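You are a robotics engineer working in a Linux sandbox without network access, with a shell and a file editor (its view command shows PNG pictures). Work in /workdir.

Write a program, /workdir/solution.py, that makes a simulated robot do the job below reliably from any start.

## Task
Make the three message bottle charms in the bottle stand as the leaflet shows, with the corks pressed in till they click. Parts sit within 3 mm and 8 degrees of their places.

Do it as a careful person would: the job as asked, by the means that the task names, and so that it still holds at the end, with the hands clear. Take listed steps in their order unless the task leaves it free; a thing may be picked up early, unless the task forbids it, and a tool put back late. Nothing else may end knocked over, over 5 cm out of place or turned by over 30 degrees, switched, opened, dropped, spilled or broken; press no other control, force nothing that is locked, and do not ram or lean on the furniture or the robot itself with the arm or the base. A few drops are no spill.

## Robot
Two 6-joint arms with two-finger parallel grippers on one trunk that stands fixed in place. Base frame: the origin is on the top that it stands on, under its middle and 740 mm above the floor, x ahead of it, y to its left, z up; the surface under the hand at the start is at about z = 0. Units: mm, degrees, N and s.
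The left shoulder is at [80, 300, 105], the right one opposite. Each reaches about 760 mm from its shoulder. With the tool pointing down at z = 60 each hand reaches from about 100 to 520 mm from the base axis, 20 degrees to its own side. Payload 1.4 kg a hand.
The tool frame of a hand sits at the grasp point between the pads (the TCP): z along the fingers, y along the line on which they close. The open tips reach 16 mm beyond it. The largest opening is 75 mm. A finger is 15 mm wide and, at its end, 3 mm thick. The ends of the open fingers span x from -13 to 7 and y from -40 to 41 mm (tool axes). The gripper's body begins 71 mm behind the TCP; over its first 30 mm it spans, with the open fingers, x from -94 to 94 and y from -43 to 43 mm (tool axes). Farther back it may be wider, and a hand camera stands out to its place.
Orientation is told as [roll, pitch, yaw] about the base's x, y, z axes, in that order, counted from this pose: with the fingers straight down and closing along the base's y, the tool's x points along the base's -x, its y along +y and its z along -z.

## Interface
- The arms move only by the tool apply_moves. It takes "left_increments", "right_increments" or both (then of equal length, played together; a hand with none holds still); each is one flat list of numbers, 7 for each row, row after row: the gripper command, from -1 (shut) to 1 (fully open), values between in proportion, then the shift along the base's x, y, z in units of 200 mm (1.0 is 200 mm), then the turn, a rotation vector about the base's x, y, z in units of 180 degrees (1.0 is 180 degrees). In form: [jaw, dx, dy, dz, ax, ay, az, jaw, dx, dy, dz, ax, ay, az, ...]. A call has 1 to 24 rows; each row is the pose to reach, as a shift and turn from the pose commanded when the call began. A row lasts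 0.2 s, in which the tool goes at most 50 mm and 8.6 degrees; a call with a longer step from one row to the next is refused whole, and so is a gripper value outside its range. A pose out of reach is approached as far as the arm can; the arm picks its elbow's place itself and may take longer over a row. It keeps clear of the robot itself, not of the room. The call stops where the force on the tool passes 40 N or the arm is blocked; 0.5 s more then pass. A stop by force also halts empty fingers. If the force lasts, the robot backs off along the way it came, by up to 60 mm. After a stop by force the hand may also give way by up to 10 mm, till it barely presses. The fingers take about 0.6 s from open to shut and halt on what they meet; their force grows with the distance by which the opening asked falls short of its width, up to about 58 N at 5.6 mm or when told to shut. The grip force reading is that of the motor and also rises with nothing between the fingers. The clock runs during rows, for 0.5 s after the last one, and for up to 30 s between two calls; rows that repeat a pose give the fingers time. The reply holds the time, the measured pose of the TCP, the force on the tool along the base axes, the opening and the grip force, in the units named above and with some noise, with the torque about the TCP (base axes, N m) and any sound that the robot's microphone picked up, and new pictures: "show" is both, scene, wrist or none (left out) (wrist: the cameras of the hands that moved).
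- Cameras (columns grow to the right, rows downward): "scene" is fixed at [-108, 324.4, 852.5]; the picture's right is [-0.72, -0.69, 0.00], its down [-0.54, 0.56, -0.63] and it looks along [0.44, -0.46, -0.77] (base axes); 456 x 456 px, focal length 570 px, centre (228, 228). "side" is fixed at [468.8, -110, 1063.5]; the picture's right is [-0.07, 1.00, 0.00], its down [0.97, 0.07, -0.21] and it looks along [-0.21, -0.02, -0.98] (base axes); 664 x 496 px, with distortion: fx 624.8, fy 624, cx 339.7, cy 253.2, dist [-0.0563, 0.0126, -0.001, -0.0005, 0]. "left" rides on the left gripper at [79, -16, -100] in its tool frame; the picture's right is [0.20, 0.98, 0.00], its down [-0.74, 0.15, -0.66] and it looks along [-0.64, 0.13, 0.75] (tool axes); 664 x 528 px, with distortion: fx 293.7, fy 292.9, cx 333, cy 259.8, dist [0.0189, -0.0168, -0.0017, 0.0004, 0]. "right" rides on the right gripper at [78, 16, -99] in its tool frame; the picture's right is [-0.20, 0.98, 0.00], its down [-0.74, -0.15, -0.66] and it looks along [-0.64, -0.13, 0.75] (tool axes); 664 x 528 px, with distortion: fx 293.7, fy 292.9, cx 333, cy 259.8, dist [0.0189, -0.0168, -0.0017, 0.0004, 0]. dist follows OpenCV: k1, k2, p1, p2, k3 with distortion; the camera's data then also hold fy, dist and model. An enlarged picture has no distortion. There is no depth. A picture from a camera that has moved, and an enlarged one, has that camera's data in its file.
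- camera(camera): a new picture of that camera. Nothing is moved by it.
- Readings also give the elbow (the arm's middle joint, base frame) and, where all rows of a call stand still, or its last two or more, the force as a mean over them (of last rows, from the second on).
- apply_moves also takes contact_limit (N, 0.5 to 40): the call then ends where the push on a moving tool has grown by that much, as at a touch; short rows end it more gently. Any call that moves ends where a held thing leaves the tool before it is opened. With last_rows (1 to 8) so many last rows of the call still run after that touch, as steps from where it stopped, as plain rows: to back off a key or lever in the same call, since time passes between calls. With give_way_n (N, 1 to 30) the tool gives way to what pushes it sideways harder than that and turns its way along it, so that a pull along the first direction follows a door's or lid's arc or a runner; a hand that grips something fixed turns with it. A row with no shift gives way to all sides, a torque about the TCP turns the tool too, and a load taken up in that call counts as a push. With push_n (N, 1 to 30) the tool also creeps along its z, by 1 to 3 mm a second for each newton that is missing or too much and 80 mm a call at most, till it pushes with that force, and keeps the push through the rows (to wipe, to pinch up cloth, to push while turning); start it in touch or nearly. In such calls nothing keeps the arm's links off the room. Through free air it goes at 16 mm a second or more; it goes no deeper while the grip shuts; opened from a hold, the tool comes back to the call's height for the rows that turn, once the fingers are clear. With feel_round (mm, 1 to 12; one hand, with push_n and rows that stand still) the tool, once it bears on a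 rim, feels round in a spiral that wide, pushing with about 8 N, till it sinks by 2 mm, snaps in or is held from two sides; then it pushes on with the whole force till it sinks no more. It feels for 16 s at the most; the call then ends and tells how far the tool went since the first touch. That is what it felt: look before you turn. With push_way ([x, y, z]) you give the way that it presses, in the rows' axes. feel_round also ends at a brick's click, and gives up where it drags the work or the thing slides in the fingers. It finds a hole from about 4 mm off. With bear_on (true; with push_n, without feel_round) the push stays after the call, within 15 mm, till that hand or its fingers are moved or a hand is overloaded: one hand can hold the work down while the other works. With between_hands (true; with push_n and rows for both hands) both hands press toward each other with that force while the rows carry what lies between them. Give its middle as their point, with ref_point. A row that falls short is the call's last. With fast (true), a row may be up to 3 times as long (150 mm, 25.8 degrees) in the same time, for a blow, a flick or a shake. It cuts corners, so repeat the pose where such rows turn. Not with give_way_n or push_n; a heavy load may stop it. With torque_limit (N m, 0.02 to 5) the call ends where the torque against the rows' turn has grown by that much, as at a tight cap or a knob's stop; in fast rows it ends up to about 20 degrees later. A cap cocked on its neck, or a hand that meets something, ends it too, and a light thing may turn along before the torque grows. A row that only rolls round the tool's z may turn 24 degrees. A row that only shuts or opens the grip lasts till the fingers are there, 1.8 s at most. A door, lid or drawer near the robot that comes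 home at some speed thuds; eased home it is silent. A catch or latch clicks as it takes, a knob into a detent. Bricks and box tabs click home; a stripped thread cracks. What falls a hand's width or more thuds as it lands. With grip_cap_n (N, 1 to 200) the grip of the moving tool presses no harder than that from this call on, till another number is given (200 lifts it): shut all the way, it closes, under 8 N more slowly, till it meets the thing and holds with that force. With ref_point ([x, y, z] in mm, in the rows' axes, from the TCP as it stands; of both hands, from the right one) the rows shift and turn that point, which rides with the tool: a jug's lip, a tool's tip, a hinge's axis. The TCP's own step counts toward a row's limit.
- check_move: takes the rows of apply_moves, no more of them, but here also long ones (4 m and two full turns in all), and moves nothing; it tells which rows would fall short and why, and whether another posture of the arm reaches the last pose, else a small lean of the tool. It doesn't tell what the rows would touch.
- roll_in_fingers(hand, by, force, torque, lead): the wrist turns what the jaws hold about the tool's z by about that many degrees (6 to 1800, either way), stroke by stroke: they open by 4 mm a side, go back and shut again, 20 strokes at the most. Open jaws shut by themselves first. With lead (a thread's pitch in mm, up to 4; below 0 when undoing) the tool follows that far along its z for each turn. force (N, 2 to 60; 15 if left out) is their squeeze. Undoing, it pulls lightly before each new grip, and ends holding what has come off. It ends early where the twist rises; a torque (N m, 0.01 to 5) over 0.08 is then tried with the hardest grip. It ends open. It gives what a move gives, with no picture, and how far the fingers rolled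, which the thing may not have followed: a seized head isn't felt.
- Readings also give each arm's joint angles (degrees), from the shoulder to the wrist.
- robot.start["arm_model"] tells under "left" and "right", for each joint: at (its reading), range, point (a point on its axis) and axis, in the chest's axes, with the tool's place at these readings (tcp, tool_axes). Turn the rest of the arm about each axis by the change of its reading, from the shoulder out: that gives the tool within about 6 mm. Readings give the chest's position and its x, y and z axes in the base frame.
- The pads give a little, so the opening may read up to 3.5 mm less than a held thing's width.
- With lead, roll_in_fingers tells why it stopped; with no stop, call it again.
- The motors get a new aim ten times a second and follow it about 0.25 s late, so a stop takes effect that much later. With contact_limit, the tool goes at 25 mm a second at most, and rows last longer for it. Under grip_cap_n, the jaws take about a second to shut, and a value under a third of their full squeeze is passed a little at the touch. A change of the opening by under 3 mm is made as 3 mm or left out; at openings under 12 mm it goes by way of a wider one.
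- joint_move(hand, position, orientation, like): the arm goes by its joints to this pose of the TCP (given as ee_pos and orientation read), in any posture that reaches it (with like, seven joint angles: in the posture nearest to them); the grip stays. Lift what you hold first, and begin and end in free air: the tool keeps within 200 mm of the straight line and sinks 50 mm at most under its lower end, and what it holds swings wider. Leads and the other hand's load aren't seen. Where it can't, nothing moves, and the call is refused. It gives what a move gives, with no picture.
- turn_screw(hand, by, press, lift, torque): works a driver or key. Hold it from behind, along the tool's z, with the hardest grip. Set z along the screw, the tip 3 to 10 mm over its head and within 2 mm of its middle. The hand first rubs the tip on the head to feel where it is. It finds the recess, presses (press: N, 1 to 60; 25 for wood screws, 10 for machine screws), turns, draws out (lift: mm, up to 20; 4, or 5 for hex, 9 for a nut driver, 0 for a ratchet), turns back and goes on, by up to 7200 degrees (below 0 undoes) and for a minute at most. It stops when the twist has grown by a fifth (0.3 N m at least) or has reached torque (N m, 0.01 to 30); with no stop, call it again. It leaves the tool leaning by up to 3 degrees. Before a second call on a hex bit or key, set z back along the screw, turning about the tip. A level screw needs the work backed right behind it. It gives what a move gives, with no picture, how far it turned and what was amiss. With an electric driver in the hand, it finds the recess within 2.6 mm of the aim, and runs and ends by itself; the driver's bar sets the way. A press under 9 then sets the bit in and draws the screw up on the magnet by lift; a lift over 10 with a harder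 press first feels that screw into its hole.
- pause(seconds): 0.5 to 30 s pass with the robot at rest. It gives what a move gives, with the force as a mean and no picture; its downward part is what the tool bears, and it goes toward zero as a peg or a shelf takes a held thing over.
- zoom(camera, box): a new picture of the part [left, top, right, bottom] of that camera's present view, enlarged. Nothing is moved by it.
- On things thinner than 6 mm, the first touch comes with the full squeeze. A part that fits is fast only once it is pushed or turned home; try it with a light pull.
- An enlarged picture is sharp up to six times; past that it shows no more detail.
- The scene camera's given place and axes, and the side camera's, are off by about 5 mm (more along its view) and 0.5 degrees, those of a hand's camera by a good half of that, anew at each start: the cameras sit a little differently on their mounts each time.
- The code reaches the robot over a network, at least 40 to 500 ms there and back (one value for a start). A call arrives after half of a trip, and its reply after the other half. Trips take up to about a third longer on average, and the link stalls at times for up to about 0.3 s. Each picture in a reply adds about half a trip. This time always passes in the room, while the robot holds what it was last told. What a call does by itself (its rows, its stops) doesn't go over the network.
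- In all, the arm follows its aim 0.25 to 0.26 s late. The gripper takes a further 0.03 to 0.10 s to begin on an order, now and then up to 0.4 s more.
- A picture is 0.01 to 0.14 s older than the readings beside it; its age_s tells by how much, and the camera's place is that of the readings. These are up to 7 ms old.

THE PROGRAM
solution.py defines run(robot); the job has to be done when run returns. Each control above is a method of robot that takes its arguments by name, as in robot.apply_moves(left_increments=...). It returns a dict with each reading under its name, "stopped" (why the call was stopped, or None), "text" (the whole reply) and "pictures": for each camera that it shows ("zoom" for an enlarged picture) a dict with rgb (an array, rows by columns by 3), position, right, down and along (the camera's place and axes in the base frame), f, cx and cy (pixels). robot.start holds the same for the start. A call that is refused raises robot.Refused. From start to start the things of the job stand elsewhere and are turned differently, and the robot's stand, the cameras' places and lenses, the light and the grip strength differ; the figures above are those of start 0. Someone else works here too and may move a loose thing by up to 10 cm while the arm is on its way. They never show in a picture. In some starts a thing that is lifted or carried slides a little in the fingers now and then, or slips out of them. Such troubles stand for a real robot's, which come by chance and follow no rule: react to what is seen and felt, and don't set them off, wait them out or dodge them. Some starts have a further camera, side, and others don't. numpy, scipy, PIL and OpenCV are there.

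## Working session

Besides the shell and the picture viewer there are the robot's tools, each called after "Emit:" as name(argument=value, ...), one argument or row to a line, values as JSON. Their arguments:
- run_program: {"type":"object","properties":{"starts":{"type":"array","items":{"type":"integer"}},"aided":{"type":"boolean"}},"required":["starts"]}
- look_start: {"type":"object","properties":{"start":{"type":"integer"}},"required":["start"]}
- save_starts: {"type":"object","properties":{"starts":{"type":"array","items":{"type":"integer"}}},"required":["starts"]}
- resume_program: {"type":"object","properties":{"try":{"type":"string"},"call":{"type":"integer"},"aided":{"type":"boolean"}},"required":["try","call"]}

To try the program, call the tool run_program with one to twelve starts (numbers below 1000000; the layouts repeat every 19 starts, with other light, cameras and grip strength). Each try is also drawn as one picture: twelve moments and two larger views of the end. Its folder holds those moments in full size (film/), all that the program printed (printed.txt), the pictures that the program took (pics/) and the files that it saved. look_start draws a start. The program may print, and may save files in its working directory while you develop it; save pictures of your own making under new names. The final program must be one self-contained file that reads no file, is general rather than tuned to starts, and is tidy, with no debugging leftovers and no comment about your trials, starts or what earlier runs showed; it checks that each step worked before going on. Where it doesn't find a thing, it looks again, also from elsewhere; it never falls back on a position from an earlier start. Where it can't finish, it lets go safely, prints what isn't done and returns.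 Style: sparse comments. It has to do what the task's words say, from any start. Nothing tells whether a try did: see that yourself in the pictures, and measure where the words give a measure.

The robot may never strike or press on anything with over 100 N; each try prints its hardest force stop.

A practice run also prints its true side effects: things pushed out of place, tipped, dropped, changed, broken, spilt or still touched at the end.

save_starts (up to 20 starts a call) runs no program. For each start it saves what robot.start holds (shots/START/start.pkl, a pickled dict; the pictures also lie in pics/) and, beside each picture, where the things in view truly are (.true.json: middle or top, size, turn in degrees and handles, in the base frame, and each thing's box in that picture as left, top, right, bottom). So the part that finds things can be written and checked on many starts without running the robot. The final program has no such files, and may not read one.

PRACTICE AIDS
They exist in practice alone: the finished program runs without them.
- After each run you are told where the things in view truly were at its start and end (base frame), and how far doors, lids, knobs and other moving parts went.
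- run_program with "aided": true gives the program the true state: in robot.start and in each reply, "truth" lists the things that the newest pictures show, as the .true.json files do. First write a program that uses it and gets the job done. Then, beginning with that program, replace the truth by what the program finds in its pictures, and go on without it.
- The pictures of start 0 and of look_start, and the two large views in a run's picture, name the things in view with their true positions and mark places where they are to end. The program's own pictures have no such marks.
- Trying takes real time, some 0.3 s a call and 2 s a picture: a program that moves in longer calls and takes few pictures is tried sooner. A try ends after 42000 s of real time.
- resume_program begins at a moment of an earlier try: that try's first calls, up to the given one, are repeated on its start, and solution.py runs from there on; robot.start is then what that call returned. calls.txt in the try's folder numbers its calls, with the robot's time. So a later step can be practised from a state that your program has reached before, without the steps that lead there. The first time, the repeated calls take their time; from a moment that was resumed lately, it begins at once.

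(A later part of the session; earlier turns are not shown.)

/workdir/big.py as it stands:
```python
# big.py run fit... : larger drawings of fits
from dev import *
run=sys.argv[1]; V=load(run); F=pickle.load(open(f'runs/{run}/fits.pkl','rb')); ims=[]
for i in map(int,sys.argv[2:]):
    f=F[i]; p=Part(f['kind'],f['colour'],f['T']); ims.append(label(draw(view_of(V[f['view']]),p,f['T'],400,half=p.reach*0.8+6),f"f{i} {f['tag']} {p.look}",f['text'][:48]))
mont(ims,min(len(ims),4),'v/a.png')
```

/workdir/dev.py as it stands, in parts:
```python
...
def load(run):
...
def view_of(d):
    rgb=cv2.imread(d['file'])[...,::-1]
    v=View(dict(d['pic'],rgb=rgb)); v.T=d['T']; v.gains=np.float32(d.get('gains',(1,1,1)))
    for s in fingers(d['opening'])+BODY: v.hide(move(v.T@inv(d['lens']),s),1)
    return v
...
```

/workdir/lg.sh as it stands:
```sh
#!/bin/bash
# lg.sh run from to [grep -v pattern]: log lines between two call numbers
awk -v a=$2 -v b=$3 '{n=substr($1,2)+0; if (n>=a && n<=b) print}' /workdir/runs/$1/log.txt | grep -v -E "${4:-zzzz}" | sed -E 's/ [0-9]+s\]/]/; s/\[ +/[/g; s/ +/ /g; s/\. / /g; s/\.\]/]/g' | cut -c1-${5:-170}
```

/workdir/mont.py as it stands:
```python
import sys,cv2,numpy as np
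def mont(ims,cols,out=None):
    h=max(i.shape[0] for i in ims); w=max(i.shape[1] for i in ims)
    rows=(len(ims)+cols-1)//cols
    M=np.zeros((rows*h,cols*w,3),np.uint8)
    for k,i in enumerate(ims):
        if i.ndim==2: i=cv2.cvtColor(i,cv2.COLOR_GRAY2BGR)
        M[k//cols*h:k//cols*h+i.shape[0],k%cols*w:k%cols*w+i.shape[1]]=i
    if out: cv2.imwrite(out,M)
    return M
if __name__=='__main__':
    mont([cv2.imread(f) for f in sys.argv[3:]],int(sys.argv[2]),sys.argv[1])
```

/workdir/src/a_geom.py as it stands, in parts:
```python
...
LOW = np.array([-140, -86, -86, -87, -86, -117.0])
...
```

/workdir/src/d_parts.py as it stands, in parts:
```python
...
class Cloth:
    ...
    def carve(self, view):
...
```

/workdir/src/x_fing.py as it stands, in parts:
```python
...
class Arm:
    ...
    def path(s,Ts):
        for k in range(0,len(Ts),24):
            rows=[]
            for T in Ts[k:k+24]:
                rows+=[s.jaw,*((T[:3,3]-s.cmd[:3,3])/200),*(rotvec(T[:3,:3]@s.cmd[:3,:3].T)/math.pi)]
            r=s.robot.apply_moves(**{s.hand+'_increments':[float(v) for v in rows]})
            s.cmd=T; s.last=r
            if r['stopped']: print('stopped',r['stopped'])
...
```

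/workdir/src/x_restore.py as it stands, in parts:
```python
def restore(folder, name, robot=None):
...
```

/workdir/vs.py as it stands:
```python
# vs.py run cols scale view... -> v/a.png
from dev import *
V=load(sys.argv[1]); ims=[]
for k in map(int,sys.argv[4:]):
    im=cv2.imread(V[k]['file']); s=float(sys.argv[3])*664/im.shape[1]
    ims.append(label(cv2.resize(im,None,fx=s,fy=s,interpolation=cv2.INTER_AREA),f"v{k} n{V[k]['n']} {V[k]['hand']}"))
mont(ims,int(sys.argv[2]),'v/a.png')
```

```bash
cd /workdir; cat > t41.py <<'E'
from dev import *
for run,snap,views,at in (('020_start51','s196',[81,83],(381,182)),('020_start52',None,[73,75],(351,134))):
    if snap is None: snap=sorted([os.path.basename(f)[:-4] for f in glob.glob(f'runs/{run}/s*.pkl')],key=lambda s:abs(int(s[1:])-175))[0]
    cell=restore('runs/'+run,snap); V=load(run)
    for step in range(3):
        if step: cell.cloth.carve(view_of(V[views[step-1]]))
        if step==0: continue
        c=cell.cloth; filled=np.cumprod((c.pro>4*c.con).reshape(c.SIZE),axis=2).sum(2)*6
        i,j=((np.array(at)-c.LOW[:2])/6).round().astype(int)
        print(run,snap,step,'rows x from',c.LOW[0]+6*(i-5),'cols y from',c.LOW[1]+6*(j-7))
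        for r in filled[i-5:i+6,j-7:j+5]: print(' '.join('%2d'%x if x else ' .' for x in r))
E
python3 t41.py
```

```text
020_start51 s196 1 rows x from 352.0 cols y from 138.0
 .  .  .  .  .  .  . 78 60 54 78 78
 .  .  .  .  .  .  . 78 78 48 72 78
 .  .  .  .  .  .  . 30 78 78 72 78
 .  .  .  .  .  .  .  . 78 78 78 78
 .  .  .  .  .  .  .  . 12 30 72 12
 .  .  .  .  .  .  .  .  . 30 30 18
 .  .  .  .  .  .  .  .  .  . 60 60
 .  .  .  .  .  .  .  .  .  . 54 54
 .  .  .  .  .  .  .  .  .  . 36 48
 .  .  .  .  .  .  .  .  .  .  . 30
 .  .  .  .  .  .  .  .  .  .  . 30
020_start51 s196 2 rows x from 352.0 cols y from 138.0
 .  .  .  .  .  .  . 78 60 54 78 78
 .  .  .  .  .  .  . 78 78 48 72 78
 .  .  .  .  .  .  . 30 78 78 72 78
 .  .  .  .  .  .  .  . 78 78 78 78
 .  .  .  .  .  .  .  . 12 30 72 12
 .  .  .  .  .  .  .  .  . 30 30 18
 .  .  .  .  .  .  .  .  .  . 60 60
 .  .  .  .  .  .  .  .  .  . 54 54
 .  .  .  .  .  .  .  .  .  . 36 48
 .  .  .  .  .  .  .  .  .  .  . 30
 .  .  .  .  .  .  .  .  .  .  . 30
020_start52 s176 1 rows x from 322.0 cols y from 90.0
 .  .  .  .  .  .  . 72 78 78 78 78
 .  .  .  .  .  .  . 48 78 78 78 78
 .  .  .  .  .  . 24 48 78 78 78 78
 .  .  .  .  .  . 24 72 78 42 78 78
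 .  .  .  .  .  .  6 66 78 18  6  .
 .  .  .  .  .  .  . 42 78 12  .  .
 .  .  .  .  .  .  . 42 54 78  6  .
 .  .  .  .  .  .  . 36 78 78 78 78
 .  .  .  .  .  .  . 30 72 78 78 78
 .  .  .  .  .  .  . 24 66 78 78 78
 .  .  .  .  .  .  .  . 60 72 78 72
020_start52 s176 2 rows x from 322.0 cols y from 90.0
 .  .  .  .  .  .  . 72 78 78 78 78
 .  .  .  .  .  .  . 48 78 78 78 78
 .  .  .  .  .  . 30 48 78 78 78 78
 .  .  .  .  .  . 36 72 78 42 78 78
 .  .  .  .  .  .  . 66 78 78 30 78
 .  .  .  .  .  .  . 42 78 12  .  .
 .  .  .  .  .  .  . 42 54 78 78  .
 .  .  .  .  .  .  . 42 78 78 78 78
 .  .  .  .  .  .  . 36 72 78 78 78
 .  .  .  .  .  .  . 30 66 78 78 78
 .  .  .  .  .  .  .  . 60 72 78 72
```

```bash
cd /workdir; cat > t41.py <<'E'
from dev import *
for run,snap,views,at in (('020_start51','s196',[81,83],(381,182)),('020_start52','s176',[73,75],(351,134))):
    cell=restore('runs/'+run,snap); V=load(run)
    cell.cloth.carve(view_of(V[views[0]]))
    c=cell.cloth; hull_=(c.pro>4*c.con).reshape(c.SIZE); n=(c.pro+c.con).reshape(c.SIZE)
    i,j=((np.array(at)-c.LOW[:2])/6).round().astype(int)
    print(run,snap,'rows x from',c.LOW[0]+6*(i-5),'cols y from',c.LOW[1]+6*(j-5),'views',n[i,j-3,:5])
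    for r in hull_[i-5:i+6,j-5:j+3]: print(' '.join(''.join('#' if x else '.' for x in col[:8]) for col in r))
E
python3 t41.py; python3 vs.py 020_start51 2 1 81 37
```

```text
020_start51 s196 rows x from 352.0 cols y from 150.0 views [8. 8. 8. 8. 8.]
........ ........ ........ ........ ...##### ######## ######## ########
........ ........ ........ ........ ....###. ######## ######## ########
........ ........ ........ ........ ........ #####... ######## ########
........ ........ ........ ........ ........ ..##.... ######## ########
........ ........ ........ ........ ........ ........ ##...#.. #####..#
........ ........ ........ ........ ........ ........ ........ #####..#
........ ........ ........ ........ ........ ........ ........ ..#..###
........ ........ ........ ........ ........ ........ ........ .....##.
........ ........ ........ ........ ........ ........ ........ ........
........ ........ ........ ........ ........ ........ ........ ........
........ ........ ........ ........ ........ ........ ........ ........
020_start52 s176 rows x from 322.0 cols y from 102.0 views [12. 12. 12. 11. 10.]
........ ........ ........ ........ .######. ######## ######## ########
........ ........ ........ ........ .####... ######## ######## ########
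........ ........ ........ ........ ####.... ######## ######## ########
........ ........ ........ ........ ####.... ######## ######## #######.
........ ........ ........ ........ #....... ######## ######## ###..###
........ ........ ........ ........ ........ #######. ######## ##...###
........ ........ ........ ........ ........ #######. ######## ########
........ ........ ........ ........ ........ ######.. ######## ########
........ ........ ........ ........ ........ #####... ######## ########
........ ........ ........ ........ ........ ####.... ######## ########
........ ........ ........ ........ ........ .##..... ######## ########
```

```bash
cd /workdir; sed -n 76,280p src/e_arm.py; grep -n -A7 "def tool_frame\|def along_axis\|^def turn\|^def bearing\|^DOWN\|^def shift" src/a_geom.py | head -70
```

```text
    def foot(self, errors):
        return self.base @ nudge(errors[ERROR["foot"]])

    def true_pose(self, q, errors=None, torque=None):
        errors = self.errors if errors is None else errors
        q = q + joint_error(errors, loads(q) if torque is None else torque, self.lash)
        return self.foot(errors) @ fk(q) @ nudge(errors[ERROR["drift"]])

    def joints_for(self, T):
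        """The readings at which the tool truly stands at T."""
        errors = self.errors
        q = ik(inv(self.foot(errors)) @ T @ inv(nudge(errors[ERROR["drift"]])))
        return q - joint_error(errors, loads(q - errors[ERROR["offset"]]), self.lash)

    @property
    def tool(self):
        return self.true_pose(self.q)

    @property
    def lens(self):
        """The camera's pose in the tool's frame."""
        return nudge(self.errors[ERROR["mount"]]) @ self.mount

    def frames(self, q):
        return self.foot(self.errors) @ np.array(links(q + joint_error(self.errors, loads(q), 0.0)))

    def shape(self, frames, opening, fine):
        """Points and radii that cover the hand and the forearm, for many postures."""
        own = np.vstack([hand_points(round(opening), fine), self.camera_points])
        pts = [move(frames[5] @ TOOL, own)] + [move(frames[k], [centre]) for k, centre, _ in ARM_BALLS]
        spare = np.clip((10 - own[:, 2]) * 0.035, 0, 3)
        return np.concatenate(pts, axis=1), np.r_[spare, [ball[2] for ball in ARM_BALLS]]

    def parked(self, which):
        frames = links(PARKED)
        return [(move(self.base @ frames[k], centre), radius) for k, centre, radius in which]

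    def note(self, reply):
        self.reply = reply
        for sound in re.findall("snap|click|pop", str(reply.get("heard"))):
            self.snapped = sound != "pop"
        self.arrive(ik(inv(self.base) @ read_pose(reply, self.hand)))

    def arrive(self, q):
        if np.isfinite(q).all():
            self.lash = float(np.clip(self.lash + (q[0] - self.q[0]) / 0.08, -1, 1))
            self.travelled += np.abs(q - self.q).max()
            self.q = q

    def follow(self, path, jaws=None, **options):
        """Plays rows of joint angles; gives the reason if the robot stopped them."""
        poses = self.base @ fk(np.array(path))
        jaws = [self.jaw] * len(poses) if jaws is None else jaws
        for k in range(0, len(poses), 24):
            rows = [[jaw, *(T[:3, 3] - self.command[:3, 3]) / 200, *rotvec(T[:3, :3] @ self.command[:3, :3].T) / 180]
                    for jaw, T in zip(jaws[k:k + 24], poses[k:k + 24])]
            try:
                reply = self.robot.apply_moves(**{self.hand + "_increments": np.ravel(rows).tolist()}, **options)
            except self.robot.Refused as refusal:
                raise Trouble(f"a move was refused: {refusal}")
            self.command, self.jaw = poses[k + len(rows) - 1], jaws[k + len(rows) - 1]
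            if not reply["stopped"]:
                for q in path[k:k + len(rows)]:
                    if abs(q[0] - self.q[0]) > 0.5:
                        self.arrive(q)
            self.note(reply)
            short = re.findall(r"short by ([\d.]+) mm", reply["text"])
            if reply["stopped"] or max(map(float, short), default=0) > 2.5:
                self.command = read_pose(reply, self.hand)
                return reply["stopped"] or "the pose is out of reach"
        return None

    def check_command(self):
        """In free air: brings the pose that is thought to be commanded in line with the readings."""
        reading = read_pose(self.reply, self.hand)
        far, turned = gap(self.command, reading)
        self.command = blend(self.command, reading, 1.0 if self.crept or far > 7 or turned > 2.5 else 0.15)
        self.crept = False

    @property
    def aim(self):
        """The joint angles that are commanded."""
        return ik(inv(self.base) @ self.command)

    def straight(self, T, step):
        """Joint angles along a straight line to a true pose."""
        A = self.true_pose(self.aim)
        far, turned = gap(A, T)
        n = int(max(far / step, turned / min(7.0, step / 2))) + 1
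        return self.joints_for(np.array([blend(A, T, (k + 1) / n) for k in range(n)]))

    def line(self, T, step=15.0, **options):
        """A straight move to a true pose; gives the reason if it was stopped."""
        path = self.straight(shift(self.lead) @ T, step)
        if slack(path).min() < -1:
            raise Trouble("a straight move is out of reach")
        return self.follow([*path, path[-1]], **options)

    def approach(self, *poses, step=10.0):
        """Goes through poses in free air, and learns on the way how far the tool trails its command."""
        for T in poses:
            stopped = self.line(T, step)
            if stopped:
                raise Trouble(f"the {self.hand} arm was stopped: {stopped}")
            self.lead = np.clip(self.lead + 0.65 * self.short_of(T), -4, 4)

    def short_of(self, T):
        """The way that the fingertips or the held part still have to go to a pose."""
        point = EZ * 12 if self.held is None else self.grasp[:3, 3]
        return move(T, point) - move(self.tool, point)

    def rise(self, T):
        """Goes up toward a pose as far as the joints allow."""
        path, self.lead = np.clip(self.straight(T, 10.0), LOW, HIGH), np.zeros(3)
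        path = [self.aim, *path[np.isfinite(path).all(1)]]
        self.go_freely(path[1:] + path[-1:])

    def go_freely(self, path):
        stopped = self.follow(path)
        if stopped:
            raise Trouble(f"the {self.hand} arm was stopped: {stopped}")
        self.check_command()

    def swing(self, stops):
        """Goes through sets of joint angles, in rows as long as are allowed."""
        path, q, self.lead = [], self.aim, np.zeros(3)
        for goal in stops:
            n = 1
            while True:
                steps = np.linspace(q, goal, n + 1)
                poses = fk(steps)
                if all(far < 38 and turned < 7.8 for far, turned in map(gap, poses, poses[1:])):
                    break
                n += 1
            path += list(steps[1:])
            q = goal
        self.go_freely(path + [q])

    def set_opening(self, mm, rows=2, **options):
        jaw = float(np.clip(2 * mm / FULL_OPENING - 1, -1, 1))
        self.follow([self.aim] * rows, [jaw] * rows, **options)

    def holds(self):
        least = 2 * self.held.radius - 6
        if self.opening > least and self.reply["stopped"]:
            self.set_opening(0)
        return self.opening > least

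    def push(self, newtons):
        self.crept = True
        self.follow([self.aim] * 8, push_n=newtons)

    def ease_off(self):
        """Takes back most of the way by which a push has crept past what it pressed on."""
        self.command = read_pose(self.reply, self.hand) @ shift(EZ * np.clip(SOFTNESS * self.force[2], 0, 32))
        self.lead = np.zeros(3)
        self.line(self.tool @ shift(EZ * 4), 6.0)

    def balance(self, view):
        """Sets the camera's colours so that the boards' felt is neutral."""
        for name in set(view.matched) - {"stand"}:
            own = grid(np.arange(-100, 101, 10), [-110, -90, 0, 10, 110], [FELT_Z])
            uv = view.pixels(move(self.estimate.place(name), own))
            felt = sample(view.rgb, uv)[view.sees(uv)] + 1
            self.tints += list(felt[:, 1:2] / felt)
        if self.tints:
            view.gains = self.gains = np.median(self.tints, axis=0).astype(np.float32)

    def mask(self, view):
        T = view.T @ inv(self.lens)
        for solid in fingers(self.opening) + BODY:
            view.hide(move(T, solid), 1.0)

    def picture(self):
        """A wide picture, and the camera's pose as a function of this arm's errors."""
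        view = View(self.robot.camera(camera=self.hand)["pictures"][self.hand])
        q = ik(inv(self.base) @ view.told @ inv(self.mount))
        torque = loads(q)
        self.estimate.age(self.hand, self.travelled)
        self.travelled = 0.0

        def camera(errors):
            return self.true_pose(q, errors, torque) @ nudge(errors[ERROR["mount"]]) @ self.mount

        view.T = camera(self.errors)
        self.mask(view)
        return view, camera

    def enlarge(self, wide, pts, most=6.0):
        """An enlarged picture round some points of a wide one."""
        uv = wide.pixels(pts)
        half = np.clip(((uv.max(0) - uv.min(0)) / wide.size).max(), 1 / most, 1) * (wide.size - 1) / 2
        middle = np.clip((uv.max(0) + uv.min(0)) / 2, half, wide.size - 1 - half)
        box = np.round(np.r_[middle - half, middle + half]).astype(int).tolist()
        view = View(self.robot.zoom(camera=self.hand, box=box)["pictures"]["zoom"])
        view.T, view.gains = wide.T @ inv(wide.told) @ view.told, self.gains
        self.mask(view)
        return view
31:def turn(axis, degrees):
32-    """Rotation matrices about one axis, for one angle or many."""
33-    x, y, z = unit(axis)
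34-    K = np.array([[0, -z, y], [z, 0, -x], [-y, x, 0]])
35-    a = np.radians(degrees)[..., None, None]
36-    return np.eye(3) + np.sin(a) * K + (1 - np.cos(a)) * (K @ K)
37-
38-
--
54:def shift(p):
55-    return pose(None, p)
56-
57-
58-def nudge(six):
59-    return pose(rot(six[3:]), six[:3])
60-
61-
--
95:def bearing(degrees):
96-    a = np.radians(degrees)
97-    return np.stack([np.cos(a), np.sin(a), 0 * a], axis=-1)
98-
99-
100-def angle(a, b):
101-    return np.degrees(np.arccos(np.clip((unit(a) * unit(b)).sum(-1), -1, 1)))
102-
--
125:DOWN = np.diag([-1.0, 1.0, -1.0])
126-
127-
128-def links(q):
129-    a = np.radians(q)[..., None, None]
130-    joints = np.eye(4) + np.sin(a) * TWISTS + (1 - np.cos(a)) * (TWISTS @ TWISTS)
131-    return list(itertools.accumulate(np.moveaxis(joints, -3, 0), np.matmul))
132-
--
177:def tool_frame(yaw, lean=0.0, side=0.0):
178-    """Tool axes; a positive lean lowers the camera's side of the hand."""
179-    return turn(EZ, yaw) @ turn(EX, side) @ turn(EY, np.negative(lean)) @ DOWN
```

```bash
cd /workdir; ./lg.sh 020_start52 115 176 'line |seated' 170; echo; ./lg.sh 020_start46 150 262 'line |seated|NOT ' 170; python3 big.py 020_start51 27 28 29 45 56 73 30 57
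```

```text
[115] follow f31 bottle [304.5 -304 8.6] [-0.01 -1 0.02] err [-0.2 -0.6 -1.4] tilt 89/90
[115] PLAN bottle [305 -303 10] [-0.02 -1 -0 ] right home cost 47 at [-12.8 0 23.6] lean -56 open 33.5 1s
[116] jaw 33.5 {} 35.2 0.1
[119] look v57 right [-19 -0 30 71 -33 -112] ['bo', 'st'] inno [0.62 0.25]
[120] follow f32 bottle [304.8 -302.7 10.3] [-0.02 -1 0.01] err [0.1 0.7 0.3] tilt 89/90
[125] jaw 0 {'grip_cap_n': 20} 19.2 16.5
[129] look v59 right [-61 1 49 81 -41 37] ['bo', 'st'] inno [0.29 0.21]
[130] gauge f33 bottle [217.2 -297 84.3] [-0 0.02 1 ] q0.75 at [-12.1 0.1 22.4] ax [0.84 -0.01 -0.55] err [0.4 0.1 -0.7] tilt 1/1
[133] look v61 right [-61 6 51 76 -41 36] ['bo', 'st'] inno [0.51 0.39]
[134] gauge f34 bottle [217.1 -297.8 62.8] [-0 -0 1] q0.74 at [-12.1 0.1 22.3] ax [0.84 -0.01 -0.55] err [0.4 0.3 -0.2] tilt 0/1
[140] look v63 right [-61 6 51 76 -42 36] ['bo', 'st'] inno [0.63 0.22]
[141] gauge f35 bottle [218.4 -297.5 63.7] [0 0.01 1 ] q0.75 at [-12.2 0.1 22.2] ax [0.84 -0.01 -0.54] err [-0.3 0.6 -0.3] tilt 1/0
[149] look v65 right [-61 7 51 76 -42 35] ['bo', 'st'] inno [0.6 0.24]
[150] gauge f36 bottle [216.4 -297.1 63.9] [0.01 0.02 1 ] q0.76 at [-12.5 0.1 21.9] ax [0.86 -0.01 -0.52] err [-0.2 0 -0.1] tilt 1/1
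[156] look v67 right [-62 8 51 76 -42 34] ['bo', 'st'] inno [0.5 0.25]
[157] gauge f37 bottle [217 -298 63.3] [0.01 0.01 1 ] q0.74 at [-12.7 -0 21.7] ax [0.86 -0 -0.5 ] err [0.3 0.1 -0.7] tilt 1/1
[164] TROUBLE install bottle 1 the bottle does not go in
[167] look v69 right [10 9 36 39 -61 96] ['bo'] inno [0.7 0.27]
[168] gauge f38 bottle [317.7 -71 91.9] [0 0.01 1 ] q0.72 at [-12.8 0 21.7] ax [0.87 -0 -0.5 ] err [0.1 0.6 -1.1] tilt 0/1
[173] jaw 35.5 {} 35.2 0.1
[175] look v71 right [10 10 36 38 -61 96] ['bo'] inno [0.69 0.3 ]
[176] follow f39 bottle [318.7 -70.9 49.3] [0 0 1] err [0.1 -0.4 0.3] tilt 0/0
[176] BEGIN install bottle 2 clock 304.4

[151] jaw 0 {'grip_cap_n': 20} 19.2 16.1
[152] command off [0.7 -0.4 5.9]
[154] look v64 left [-73 13 14 38 18 37] ['st'] inno [1.26 0.14]
[155] gauge f36 bottle [160 -62.8 54.2] [-0.38 -0.93 0.01] q0.54 at [17.9 -0.2 1.6] ax [-0.88 0.01 0.47] err [-0.5 -0.4 -0.8] tilt 90/90
[160] jaw 35.5 {} 35.3 0.1
[162] look v66 left [-73 14 15 38 18 38] ['st'] inno [0.25 0.07]
[163] follow f37 bottle [159.7 -64 9.4] [-0.38 -0.92 -0 ] err [0.2 -0.5 -0.6] tilt 90/90
[163] PLAN bottle [160 -64 10] [-0.38 -0.92 -0 ] right home cost 54 at [5.1 -0 10.8] lean -44 open 33.5 3s
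[165] jaw 33.5 {} 32.9 0.0
[167] look v68 right [75 -35 62 17 9 -1] [] inno [0.37 0.16]
[168] follow f38 bottle [159.5 -62.4 11 ] [-0.39 -0.92 0.02] err [0.1 1.1 1 ] tilt 89/90
[169] TEXT right hand out of reach, approached as far as the arm can: row 2 (row 2: the arm would meet the robot's body; short by 9.0 mm and 0.0 degrees)
[169] TROUBLE install bottle 2 the right arm was stopped: the pose is out of reach
[170] BEGIN install bottle 2 clock 290.8
[172] look v70 right [62 -7 25 59 1 29] ['bo', 'st'] inno [0.42 0.11]
[173] seen f39 bottle [159.4 -63 10.6] [-0.38 -0.92 0.02] q0.59 c0.62 m0.055 k1.0 err [-0.1 0.4 0.6] tilt 89/90
[173] PLAN bottle [160 -63 10] [-0.38 -0.93 0.01] right home cost 59 at [3.9 0 9.7] lean -40 open 33.5 1s
[174] jaw 33.5 {} 32.9 0.1
[176] look v72 right [68 -37 65 14 0 0] [] inno [0.99 0.05]
[177] follow f40 bottle [159.8 -62.4 10.4] [-0.39 -0.92 0.02] err [0.3 1 0.4] tilt 89/90
[178] TEXT right hand out of reach, approached as far as the arm can: row 1 (row 1: the arm would meet the robot's body; short by 8.0 mm and 1.0 degrees)
[178] TROUBLE install bottle 2 the right arm was stopped: the pose is out of reach
[179] BEGIN install bottle 2 clock 303.8
[181] look v74 right [61 -7 26 59 1 29] ['bo', 'st'] inno [0.26 0.11]
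[182] seen f41 bottle [159.6 -63.1 10.7] [-0.39 -0.92 0.02] q0.61 c0.63 m0.053 k1.0 err [0.1 0.4 0.7] tilt 89/90
[182] PLAN bottle [160 -63 10] [-0.38 -0.92 0.01] right relay cost 35 at [-19 0 12] lean -90 open 33.5 6s
[183] jaw 33.5 {} 32.9 0.1
[185] look v76 right [65 5 23 62 -3 -3] ['bo', 'st'] inno [0.44 0.22]
[186] follow f42 bottle [159.6 -62.9 9.7] [-0.38 -0.92 0 ] err [0.1 0.6 -0.3] tilt 90/90
[191] jaw 0 {'grip_cap_n': 20} 19.5 16.4
[194] look v78 right [68 13 13 64 -6 -4] ['bo'] inno [0.43 0.1 ]
[195] gauge f43 bottle [163.3 -15.8 54.4] [-0.33 -0.95 -0.02] q0.51 at [-19.4 0 11.3] ax [1 -0.01 0.01] err [0.5 0.7 0.4] tilt 91/90
[200] jaw 35.5 {} 35.6 0.1
[202] look v80 right [68 14 13 63 -6 -4] ['bo'] inno [0.81 0.21]
[203] follow f44 bottle [159.8 -14.9 9.6] [-0.34 -0.94 0 ] err [1 0.6 -0.4] tilt 90/90
[203] PLAN bottle [160 -15 10] [-0.34 -0.94 0 ] right home cost 30 at [-9.2 -0 27.6] lean -40 open 33.5 1s
[204] jaw 33.5 {} 32.5 0.1
[206] look v82 right [67 -31 63 9 -7 -0] [] inno [0.53 0.09]
[207] follow f45 bottle [159.5 -14.5 10.4] [-0.34 -0.94 0.02] err [0.7 0.9 0.4] tilt 89/90
[212] jaw 0 {'grip_cap_n': 20} 19.2 16.3
[216] look v84 right [-23 4 29 70 -39 70] ['sc', 'st'] inno [1.11 0.11]
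[217] gauge f46 bottle [316.5 -254.3 84.7] [-0.01 -0.01 1 ] q0.77 at [-8.6 0.3 28.4] ax [0.62 0 -0.78] err [-0.1 1.9 -1.3] tilt 1/1
[220] look v86 right [-23 5 33 64 -38 70] ['sc', 'st'] inno [0.61 0.11]
[221] gauge f47 bottle [315.2 -254.9 62 ] [-0.01 -0.01 1 ] q0.78 at [-8.4 0.3 28.4] ax [0.61 0 -0.79] err [-0.3 1.4 -1 ] tilt 1/2
[227] look v88 right [-23 5 33 64 -38 71] ['sc', 'st'] inno [0.65 0.1 ]
[228] gauge f48 bottle [316.5 -255.1 63.3] [-0.01 0.01 1 ] q0.78 at [-8.5 0.3 28.4] ax [0.62 0 -0.78] err [-0 2.2 -1.7] tilt 1/3
[236] look v90 right [-23 5 32 65 -38 71] ['sc', 'st'] inno [0.67 0.16]
[237] gauge f49 bottle [316.8 -254.8 64.7] [-0.01 -0 1 ] q0.78 at [-8.3 0.3 28.5] ax [0.61 0 -0.79] err [-0.7 2.5 -1.3] tilt 1/4
[243] look v92 right [-23 5 32 64 -38 71] ['sc', 'st'] inno [0.85 0.05]
[244] gauge f50 bottle [316.7 -255.1 64.1] [-0.01 0.01 1 ] q0.78 at [-8.4 0.3 28.5] ax [0.62 0 -0.79] err [0.3 2.1 -0.9] tilt 1/4
[249] TROUBLE install bottle 2 the bottle does not go in
[251] look v94 right [-7 -4 40 71 -37 62] ['bo', 'st'] inno [0.65 0.18]
[252] gauge f51 bottle [231.9 -183.9 71 ] [-0.01 -0.01 1 ] q0.78 at [-8.1 0.3 28.7] ax [0.61 0 -0.79] err [-0.9 2.9 -1 ] tilt 1/5
[257] jaw 35.5 {} 35.0 0.1
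[259] look v96 right [-7 -4 40 71 -36 63] ['st'] inno [1.02 0.09]
[260] follow f52 bottle [232.7 -187.5 29.3] [0.04 -0.04 1 ] err [-1 1.3 0.3] tilt 3/0
[260] BEGIN install bottle 2 clock 411.9
[262] look v98 right [9 -30 41 62 -11 37] ['bo', 'sc', 'st'] inno [0.64 0.14]
```

View /workdir/v/a.png

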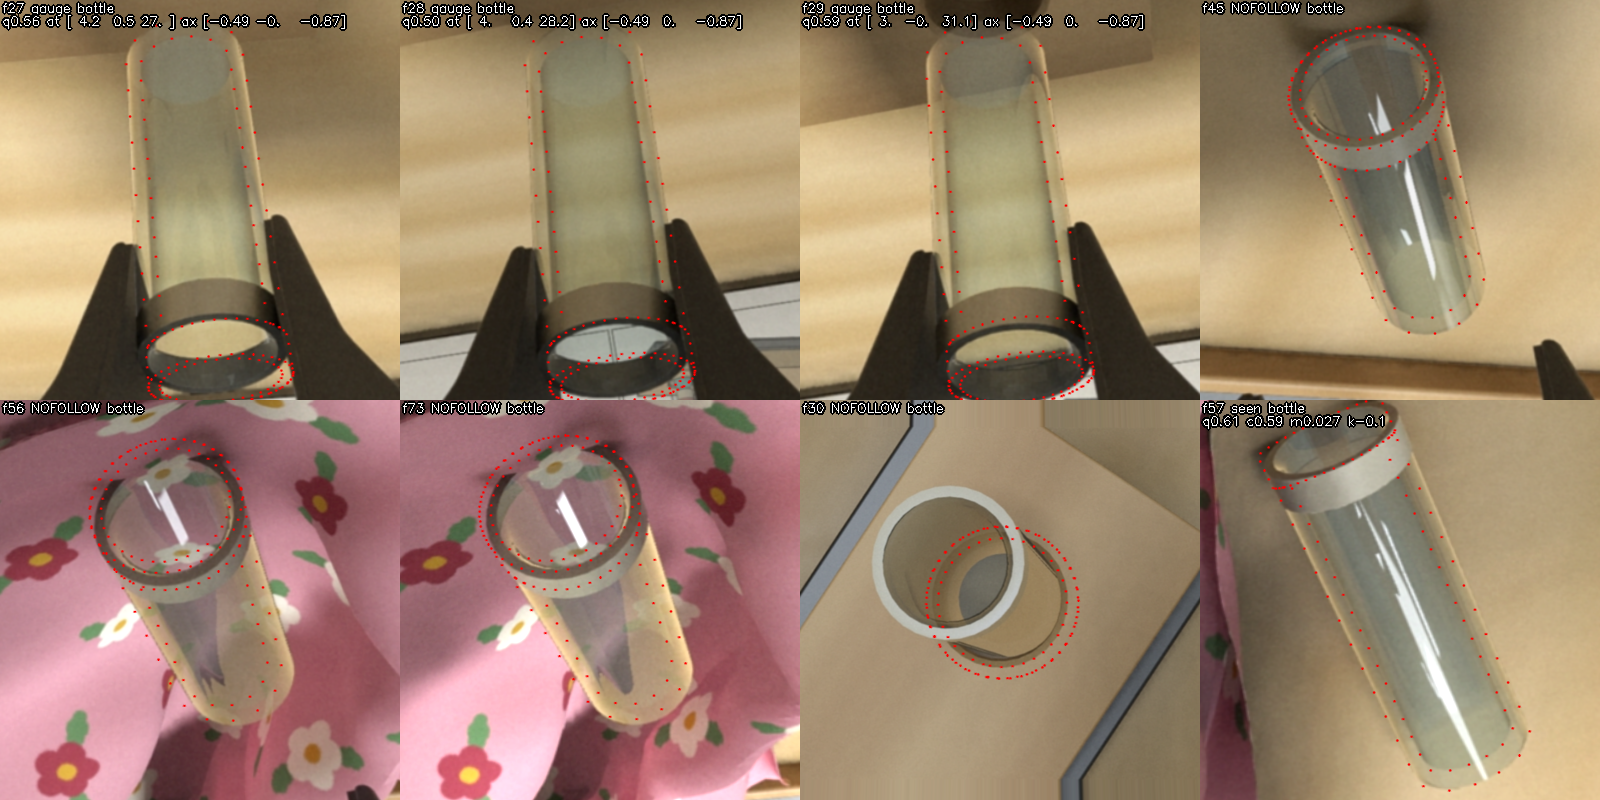

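```bash
cd /workdir; ./lg.sh 020_start52 129 164 'zzz' 120 | grep -v look; echo; ./lg.sh 020_start46 216 250 'look' 120
```

```text
[130] gauge f33 bottle [217.2 -297 84.3] [-0 0.02 1 ] q0.75 at [-12.1 0.1 22.4] ax [0.84 -0.01 -0.55] err [0.4 0.1 -0.7]
[131] line right left [-0.87 0.09 0.2 ] 0.05 F [1.2 -0.2 2.1] w 19.2
[132] line right left [0.03 -0.91 0.35] 0.21 F [-0.7 0.1 0.8] w 19.2
[134] gauge f34 bottle [217.1 -297.8 62.8] [-0 -0 1] q0.74 at [-12.1 0.1 22.3] ax [0.84 -0.01 -0.55] err [0.4 0.3 -0.2] 
[135] line right left [-0.36 0.35 0.37] 0.22 F [-0.7 -0.3 0.2] w 19.2
[136] line right left [-0.11 -0.47 -0.36] 0.20 F [-0.8 -0.6 0.5] w 19.2
[137] line right left [0.36 0.37 4.31] 0.59 F [-1.3 -1.6 3.2] w 19.2
[138] line right left [1.31 0.19 -0.08] 0.21 F [0 -0.6 -0.8] w 19.2
[139] line right left [1.18 -0.22 1.59] 0.35 F [0 -0.5 0.3] w 19.2
[141] gauge f35 bottle [218.4 -297.5 63.7] [0 0.01 1 ] q0.75 at [-12.2 0.1 22.2] ax [0.84 -0.01 -0.54] err [-0.3 0.6 -0.
[142] line right left [-0.7 0.38 -1.2 ] 0.26 F [0.8 0.8 0.4] w 19.2
[143] line right left [-0.68 -0.2 0.19] 0.27 F [0.8 0.3 0 ] w 19.2
[144] line right left [-0.1 0.03 -1 ] 0.19 F [0.1 -0.2 -1.6] w 19.2
[145] line right left [0.12 -0.36 0.79] 0.39 F [0.1 -1.3 -0.4] w 19.2
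[146] line right left [-0 0.45 4.26] 0.42 F [-0.3 -2.7 5.2] w 19.2
[147] line right left [-0.65 1.53 -1.22] 0.27 F [0.6 0.5 -0.7] w 19.2
[148] line right left [-0.2 0.25 1.75] 0.13 F [0.3 0.9 0.5] w 19.2
[150] gauge f36 bottle [216.4 -297.1 63.9] [0.01 0.02 1 ] q0.76 at [-12.5 0.1 21.9] ax [0.86 -0.01 -0.52] err [-0.2 0 -0
[151] line right left [-0.68 0.68 -0.53] 0.36 F [1.3 -0.5 -0.1] w 19.2
[152] line right left [0.36 0.15 -0.36] 0.36 F [0 -1.2 0.1] w 19.2
[153] line right left [0.73 -0.53 4.11] 0.47 F [1.3 0.2 2.7] w 19.2
[154] line right left [0.43 -1.6 -0.29] 0.30 F [1.2 -1 -2.2] w 19.2
[155] line right left [-0.01 -0.39 1.19] 0.41 F [0.1 0.9 0.8] w 19.2
[157] gauge f37 bottle [217 -298 63.3] [0.01 0.01 1 ] q0.74 at [-12.7 -0 21.7] ax [0.86 -0 -0.5 ] err [0.3 0.1 -0.7] til
[158] line right left [0.51 -0.06 0.61] 0.44 F [0.4 0.6 1.2] w 19.2
[159] line right left [0.27 0.68 -0.31] 0.29 F [-0.9 1.4 1.3] w 19.2
[160] line right left [0.54 -0.03 -1.5 ] 0.21 F [0.6 0.6 -1.2] w 19.2
[161] line right left [0.46 -0.33 0.69] 0.40 F [1.3 0.4 0 ] w 19.2
[162] line right left [0.33 0.78 -0.89] 0.28 F [-0.1 -0.5 -1.1] w 19.2
[163] line right left [0.45 0.25 1.09] 0.28 F [0.5 0.9 1.2] w 19.2
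[164] line right left [-0.17 0.73 3.96] 0.24 F [-0.4 -0.2 2.2] w 19.2
[164] TROUBLE install bottle 1 the bottle does not go in

[217] gauge f46 bottle [316.5 -254.3 84.7] [-0.01 -0.01 1 ] q0.77 at [-8.6 0.3 28.4] ax [0.62 0 -0.78] err [-0.1 1.9 -1.
[218] line right left [0.52 -0.04 1.85] 0.52 F [-0.4 1 0.4] w 19.2
[219] line right left [-0.96 0.51 0.18] 0.44 F [0.6 -0.1 0.3] w 19.2
[221] gauge f47 bottle [315.2 -254.9 62 ] [-0.01 -0.01 1 ] q0.78 at [-8.4 0.3 28.4] ax [0.61 0 -0.79] err [-0.3 1.4 -1 ]
[222] line right left [0.56 -0.75 0.65] 0.26 F [0.2 -0.3 0.9] w 19.2
[223] line right left [-0.01 -0.22 -0.42] 0.34 F [-0.5 -0.1 0.2] w 19.2
[224] line right left [0.38 0.26 5.1 ] 0.61 F [3.4 -4.1 4.6] w 19.2
[225] line right left [-0.58 1.18 -1.8 ] 0.32 F [2.3 -1.8 -1.6] w 19.2
[226] line right left [0.41 0.2 1.64] 0.46 F [0 0.2 0.5] w 19.2
[228] gauge f48 bottle [316.5 -255.1 63.3] [-0.01 0.01 1 ] q0.78 at [-8.5 0.3 28.4] ax [0.62 0 -0.78] err [-0 2.2 -1.7] 
[229] line right left [-0.89 -0.71 -1.19] 0.12 F [0.3 -0.3 0.1] w 19.2
[230] line right left [0.47 -0.88 0.24] 0.22 F [0.6 -0.8 0.4] w 19.2
[231] line right left [-0.84 0.29 -1.89] 0.28 F [1.5 -1.8 -0.4] w 19.2
[232] line right left [0.28 -0.01 1.03] 0.20 F [-0.3 -1.1 1.3] w 19.2
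[233] line right left [0.18 0.19 5.36] 0.28 F [-0.6 -0.9 3.6] w 19.2
[234] line right left [-0.71 0.9 -1.24] 0.09 F [-0.7 -0.9 -0.2] w 19.2
[235] line right left [0.71 0.28 2.99] 0.50 F [0.2 -0.4 0.2] w 19.2
[237] gauge f49 bottle [316.8 -254.8 64.7] [-0.01 -0 1 ] q0.78 at [-8.3 0.3 28.5] ax [0.61 0 -0.79] err [-0.7 2.5 -1.3] 
[238] line right left [0.27 -0.4 0.15] 0.28 F [0 0 0.7] w 19.2
[239] line right left [0.07 -0.42 0.27] 0.43 F [-0.8 -0.2 -0.5] w 19.2
[240] line right left [-0.03 0.2 5.08] 0.46 F [0.1 -0.9 3.2] w 19.2
[241] line right left [-0.46 0.74 -2.21] 0.24 F [-1.1 -0.6 -0.7] w 19.2
[242] line right left [0.86 -0.07 2.42] 0.42 F [0.5 0.8 1 ] w 19.2
[244] gauge f50 bottle [316.7 -255.1 64.1] [-0.01 0.01 1 ] q0.78 at [-8.4 0.3 28.5] ax [0.62 0 -0.79] err [0.3 2.1 -0.9]
[245] line right left [-0.79 0.44 0.09] 0.33 F [0.8 0.1 0.7] w 19.2
[246] line right left [0.52 -0.33 0.11] 0.45 F [1 -1.1 0.5] w 19.2
[247] line right left [-0.9 0.07 -2.62] 0.11 F [0.5 0 -0.5] w 19.2
[248] line right left [-0.37 -0.09 0.7 ] 0.22 F [-0.1 -0.1 0.3] w 19.2
[249] line right left [0.59 -0.03 5.14] 0.53 F [0 -0.3 3.4] w 19.2
[249] TROUBLE install bottle 2 the bottle does not go in
```

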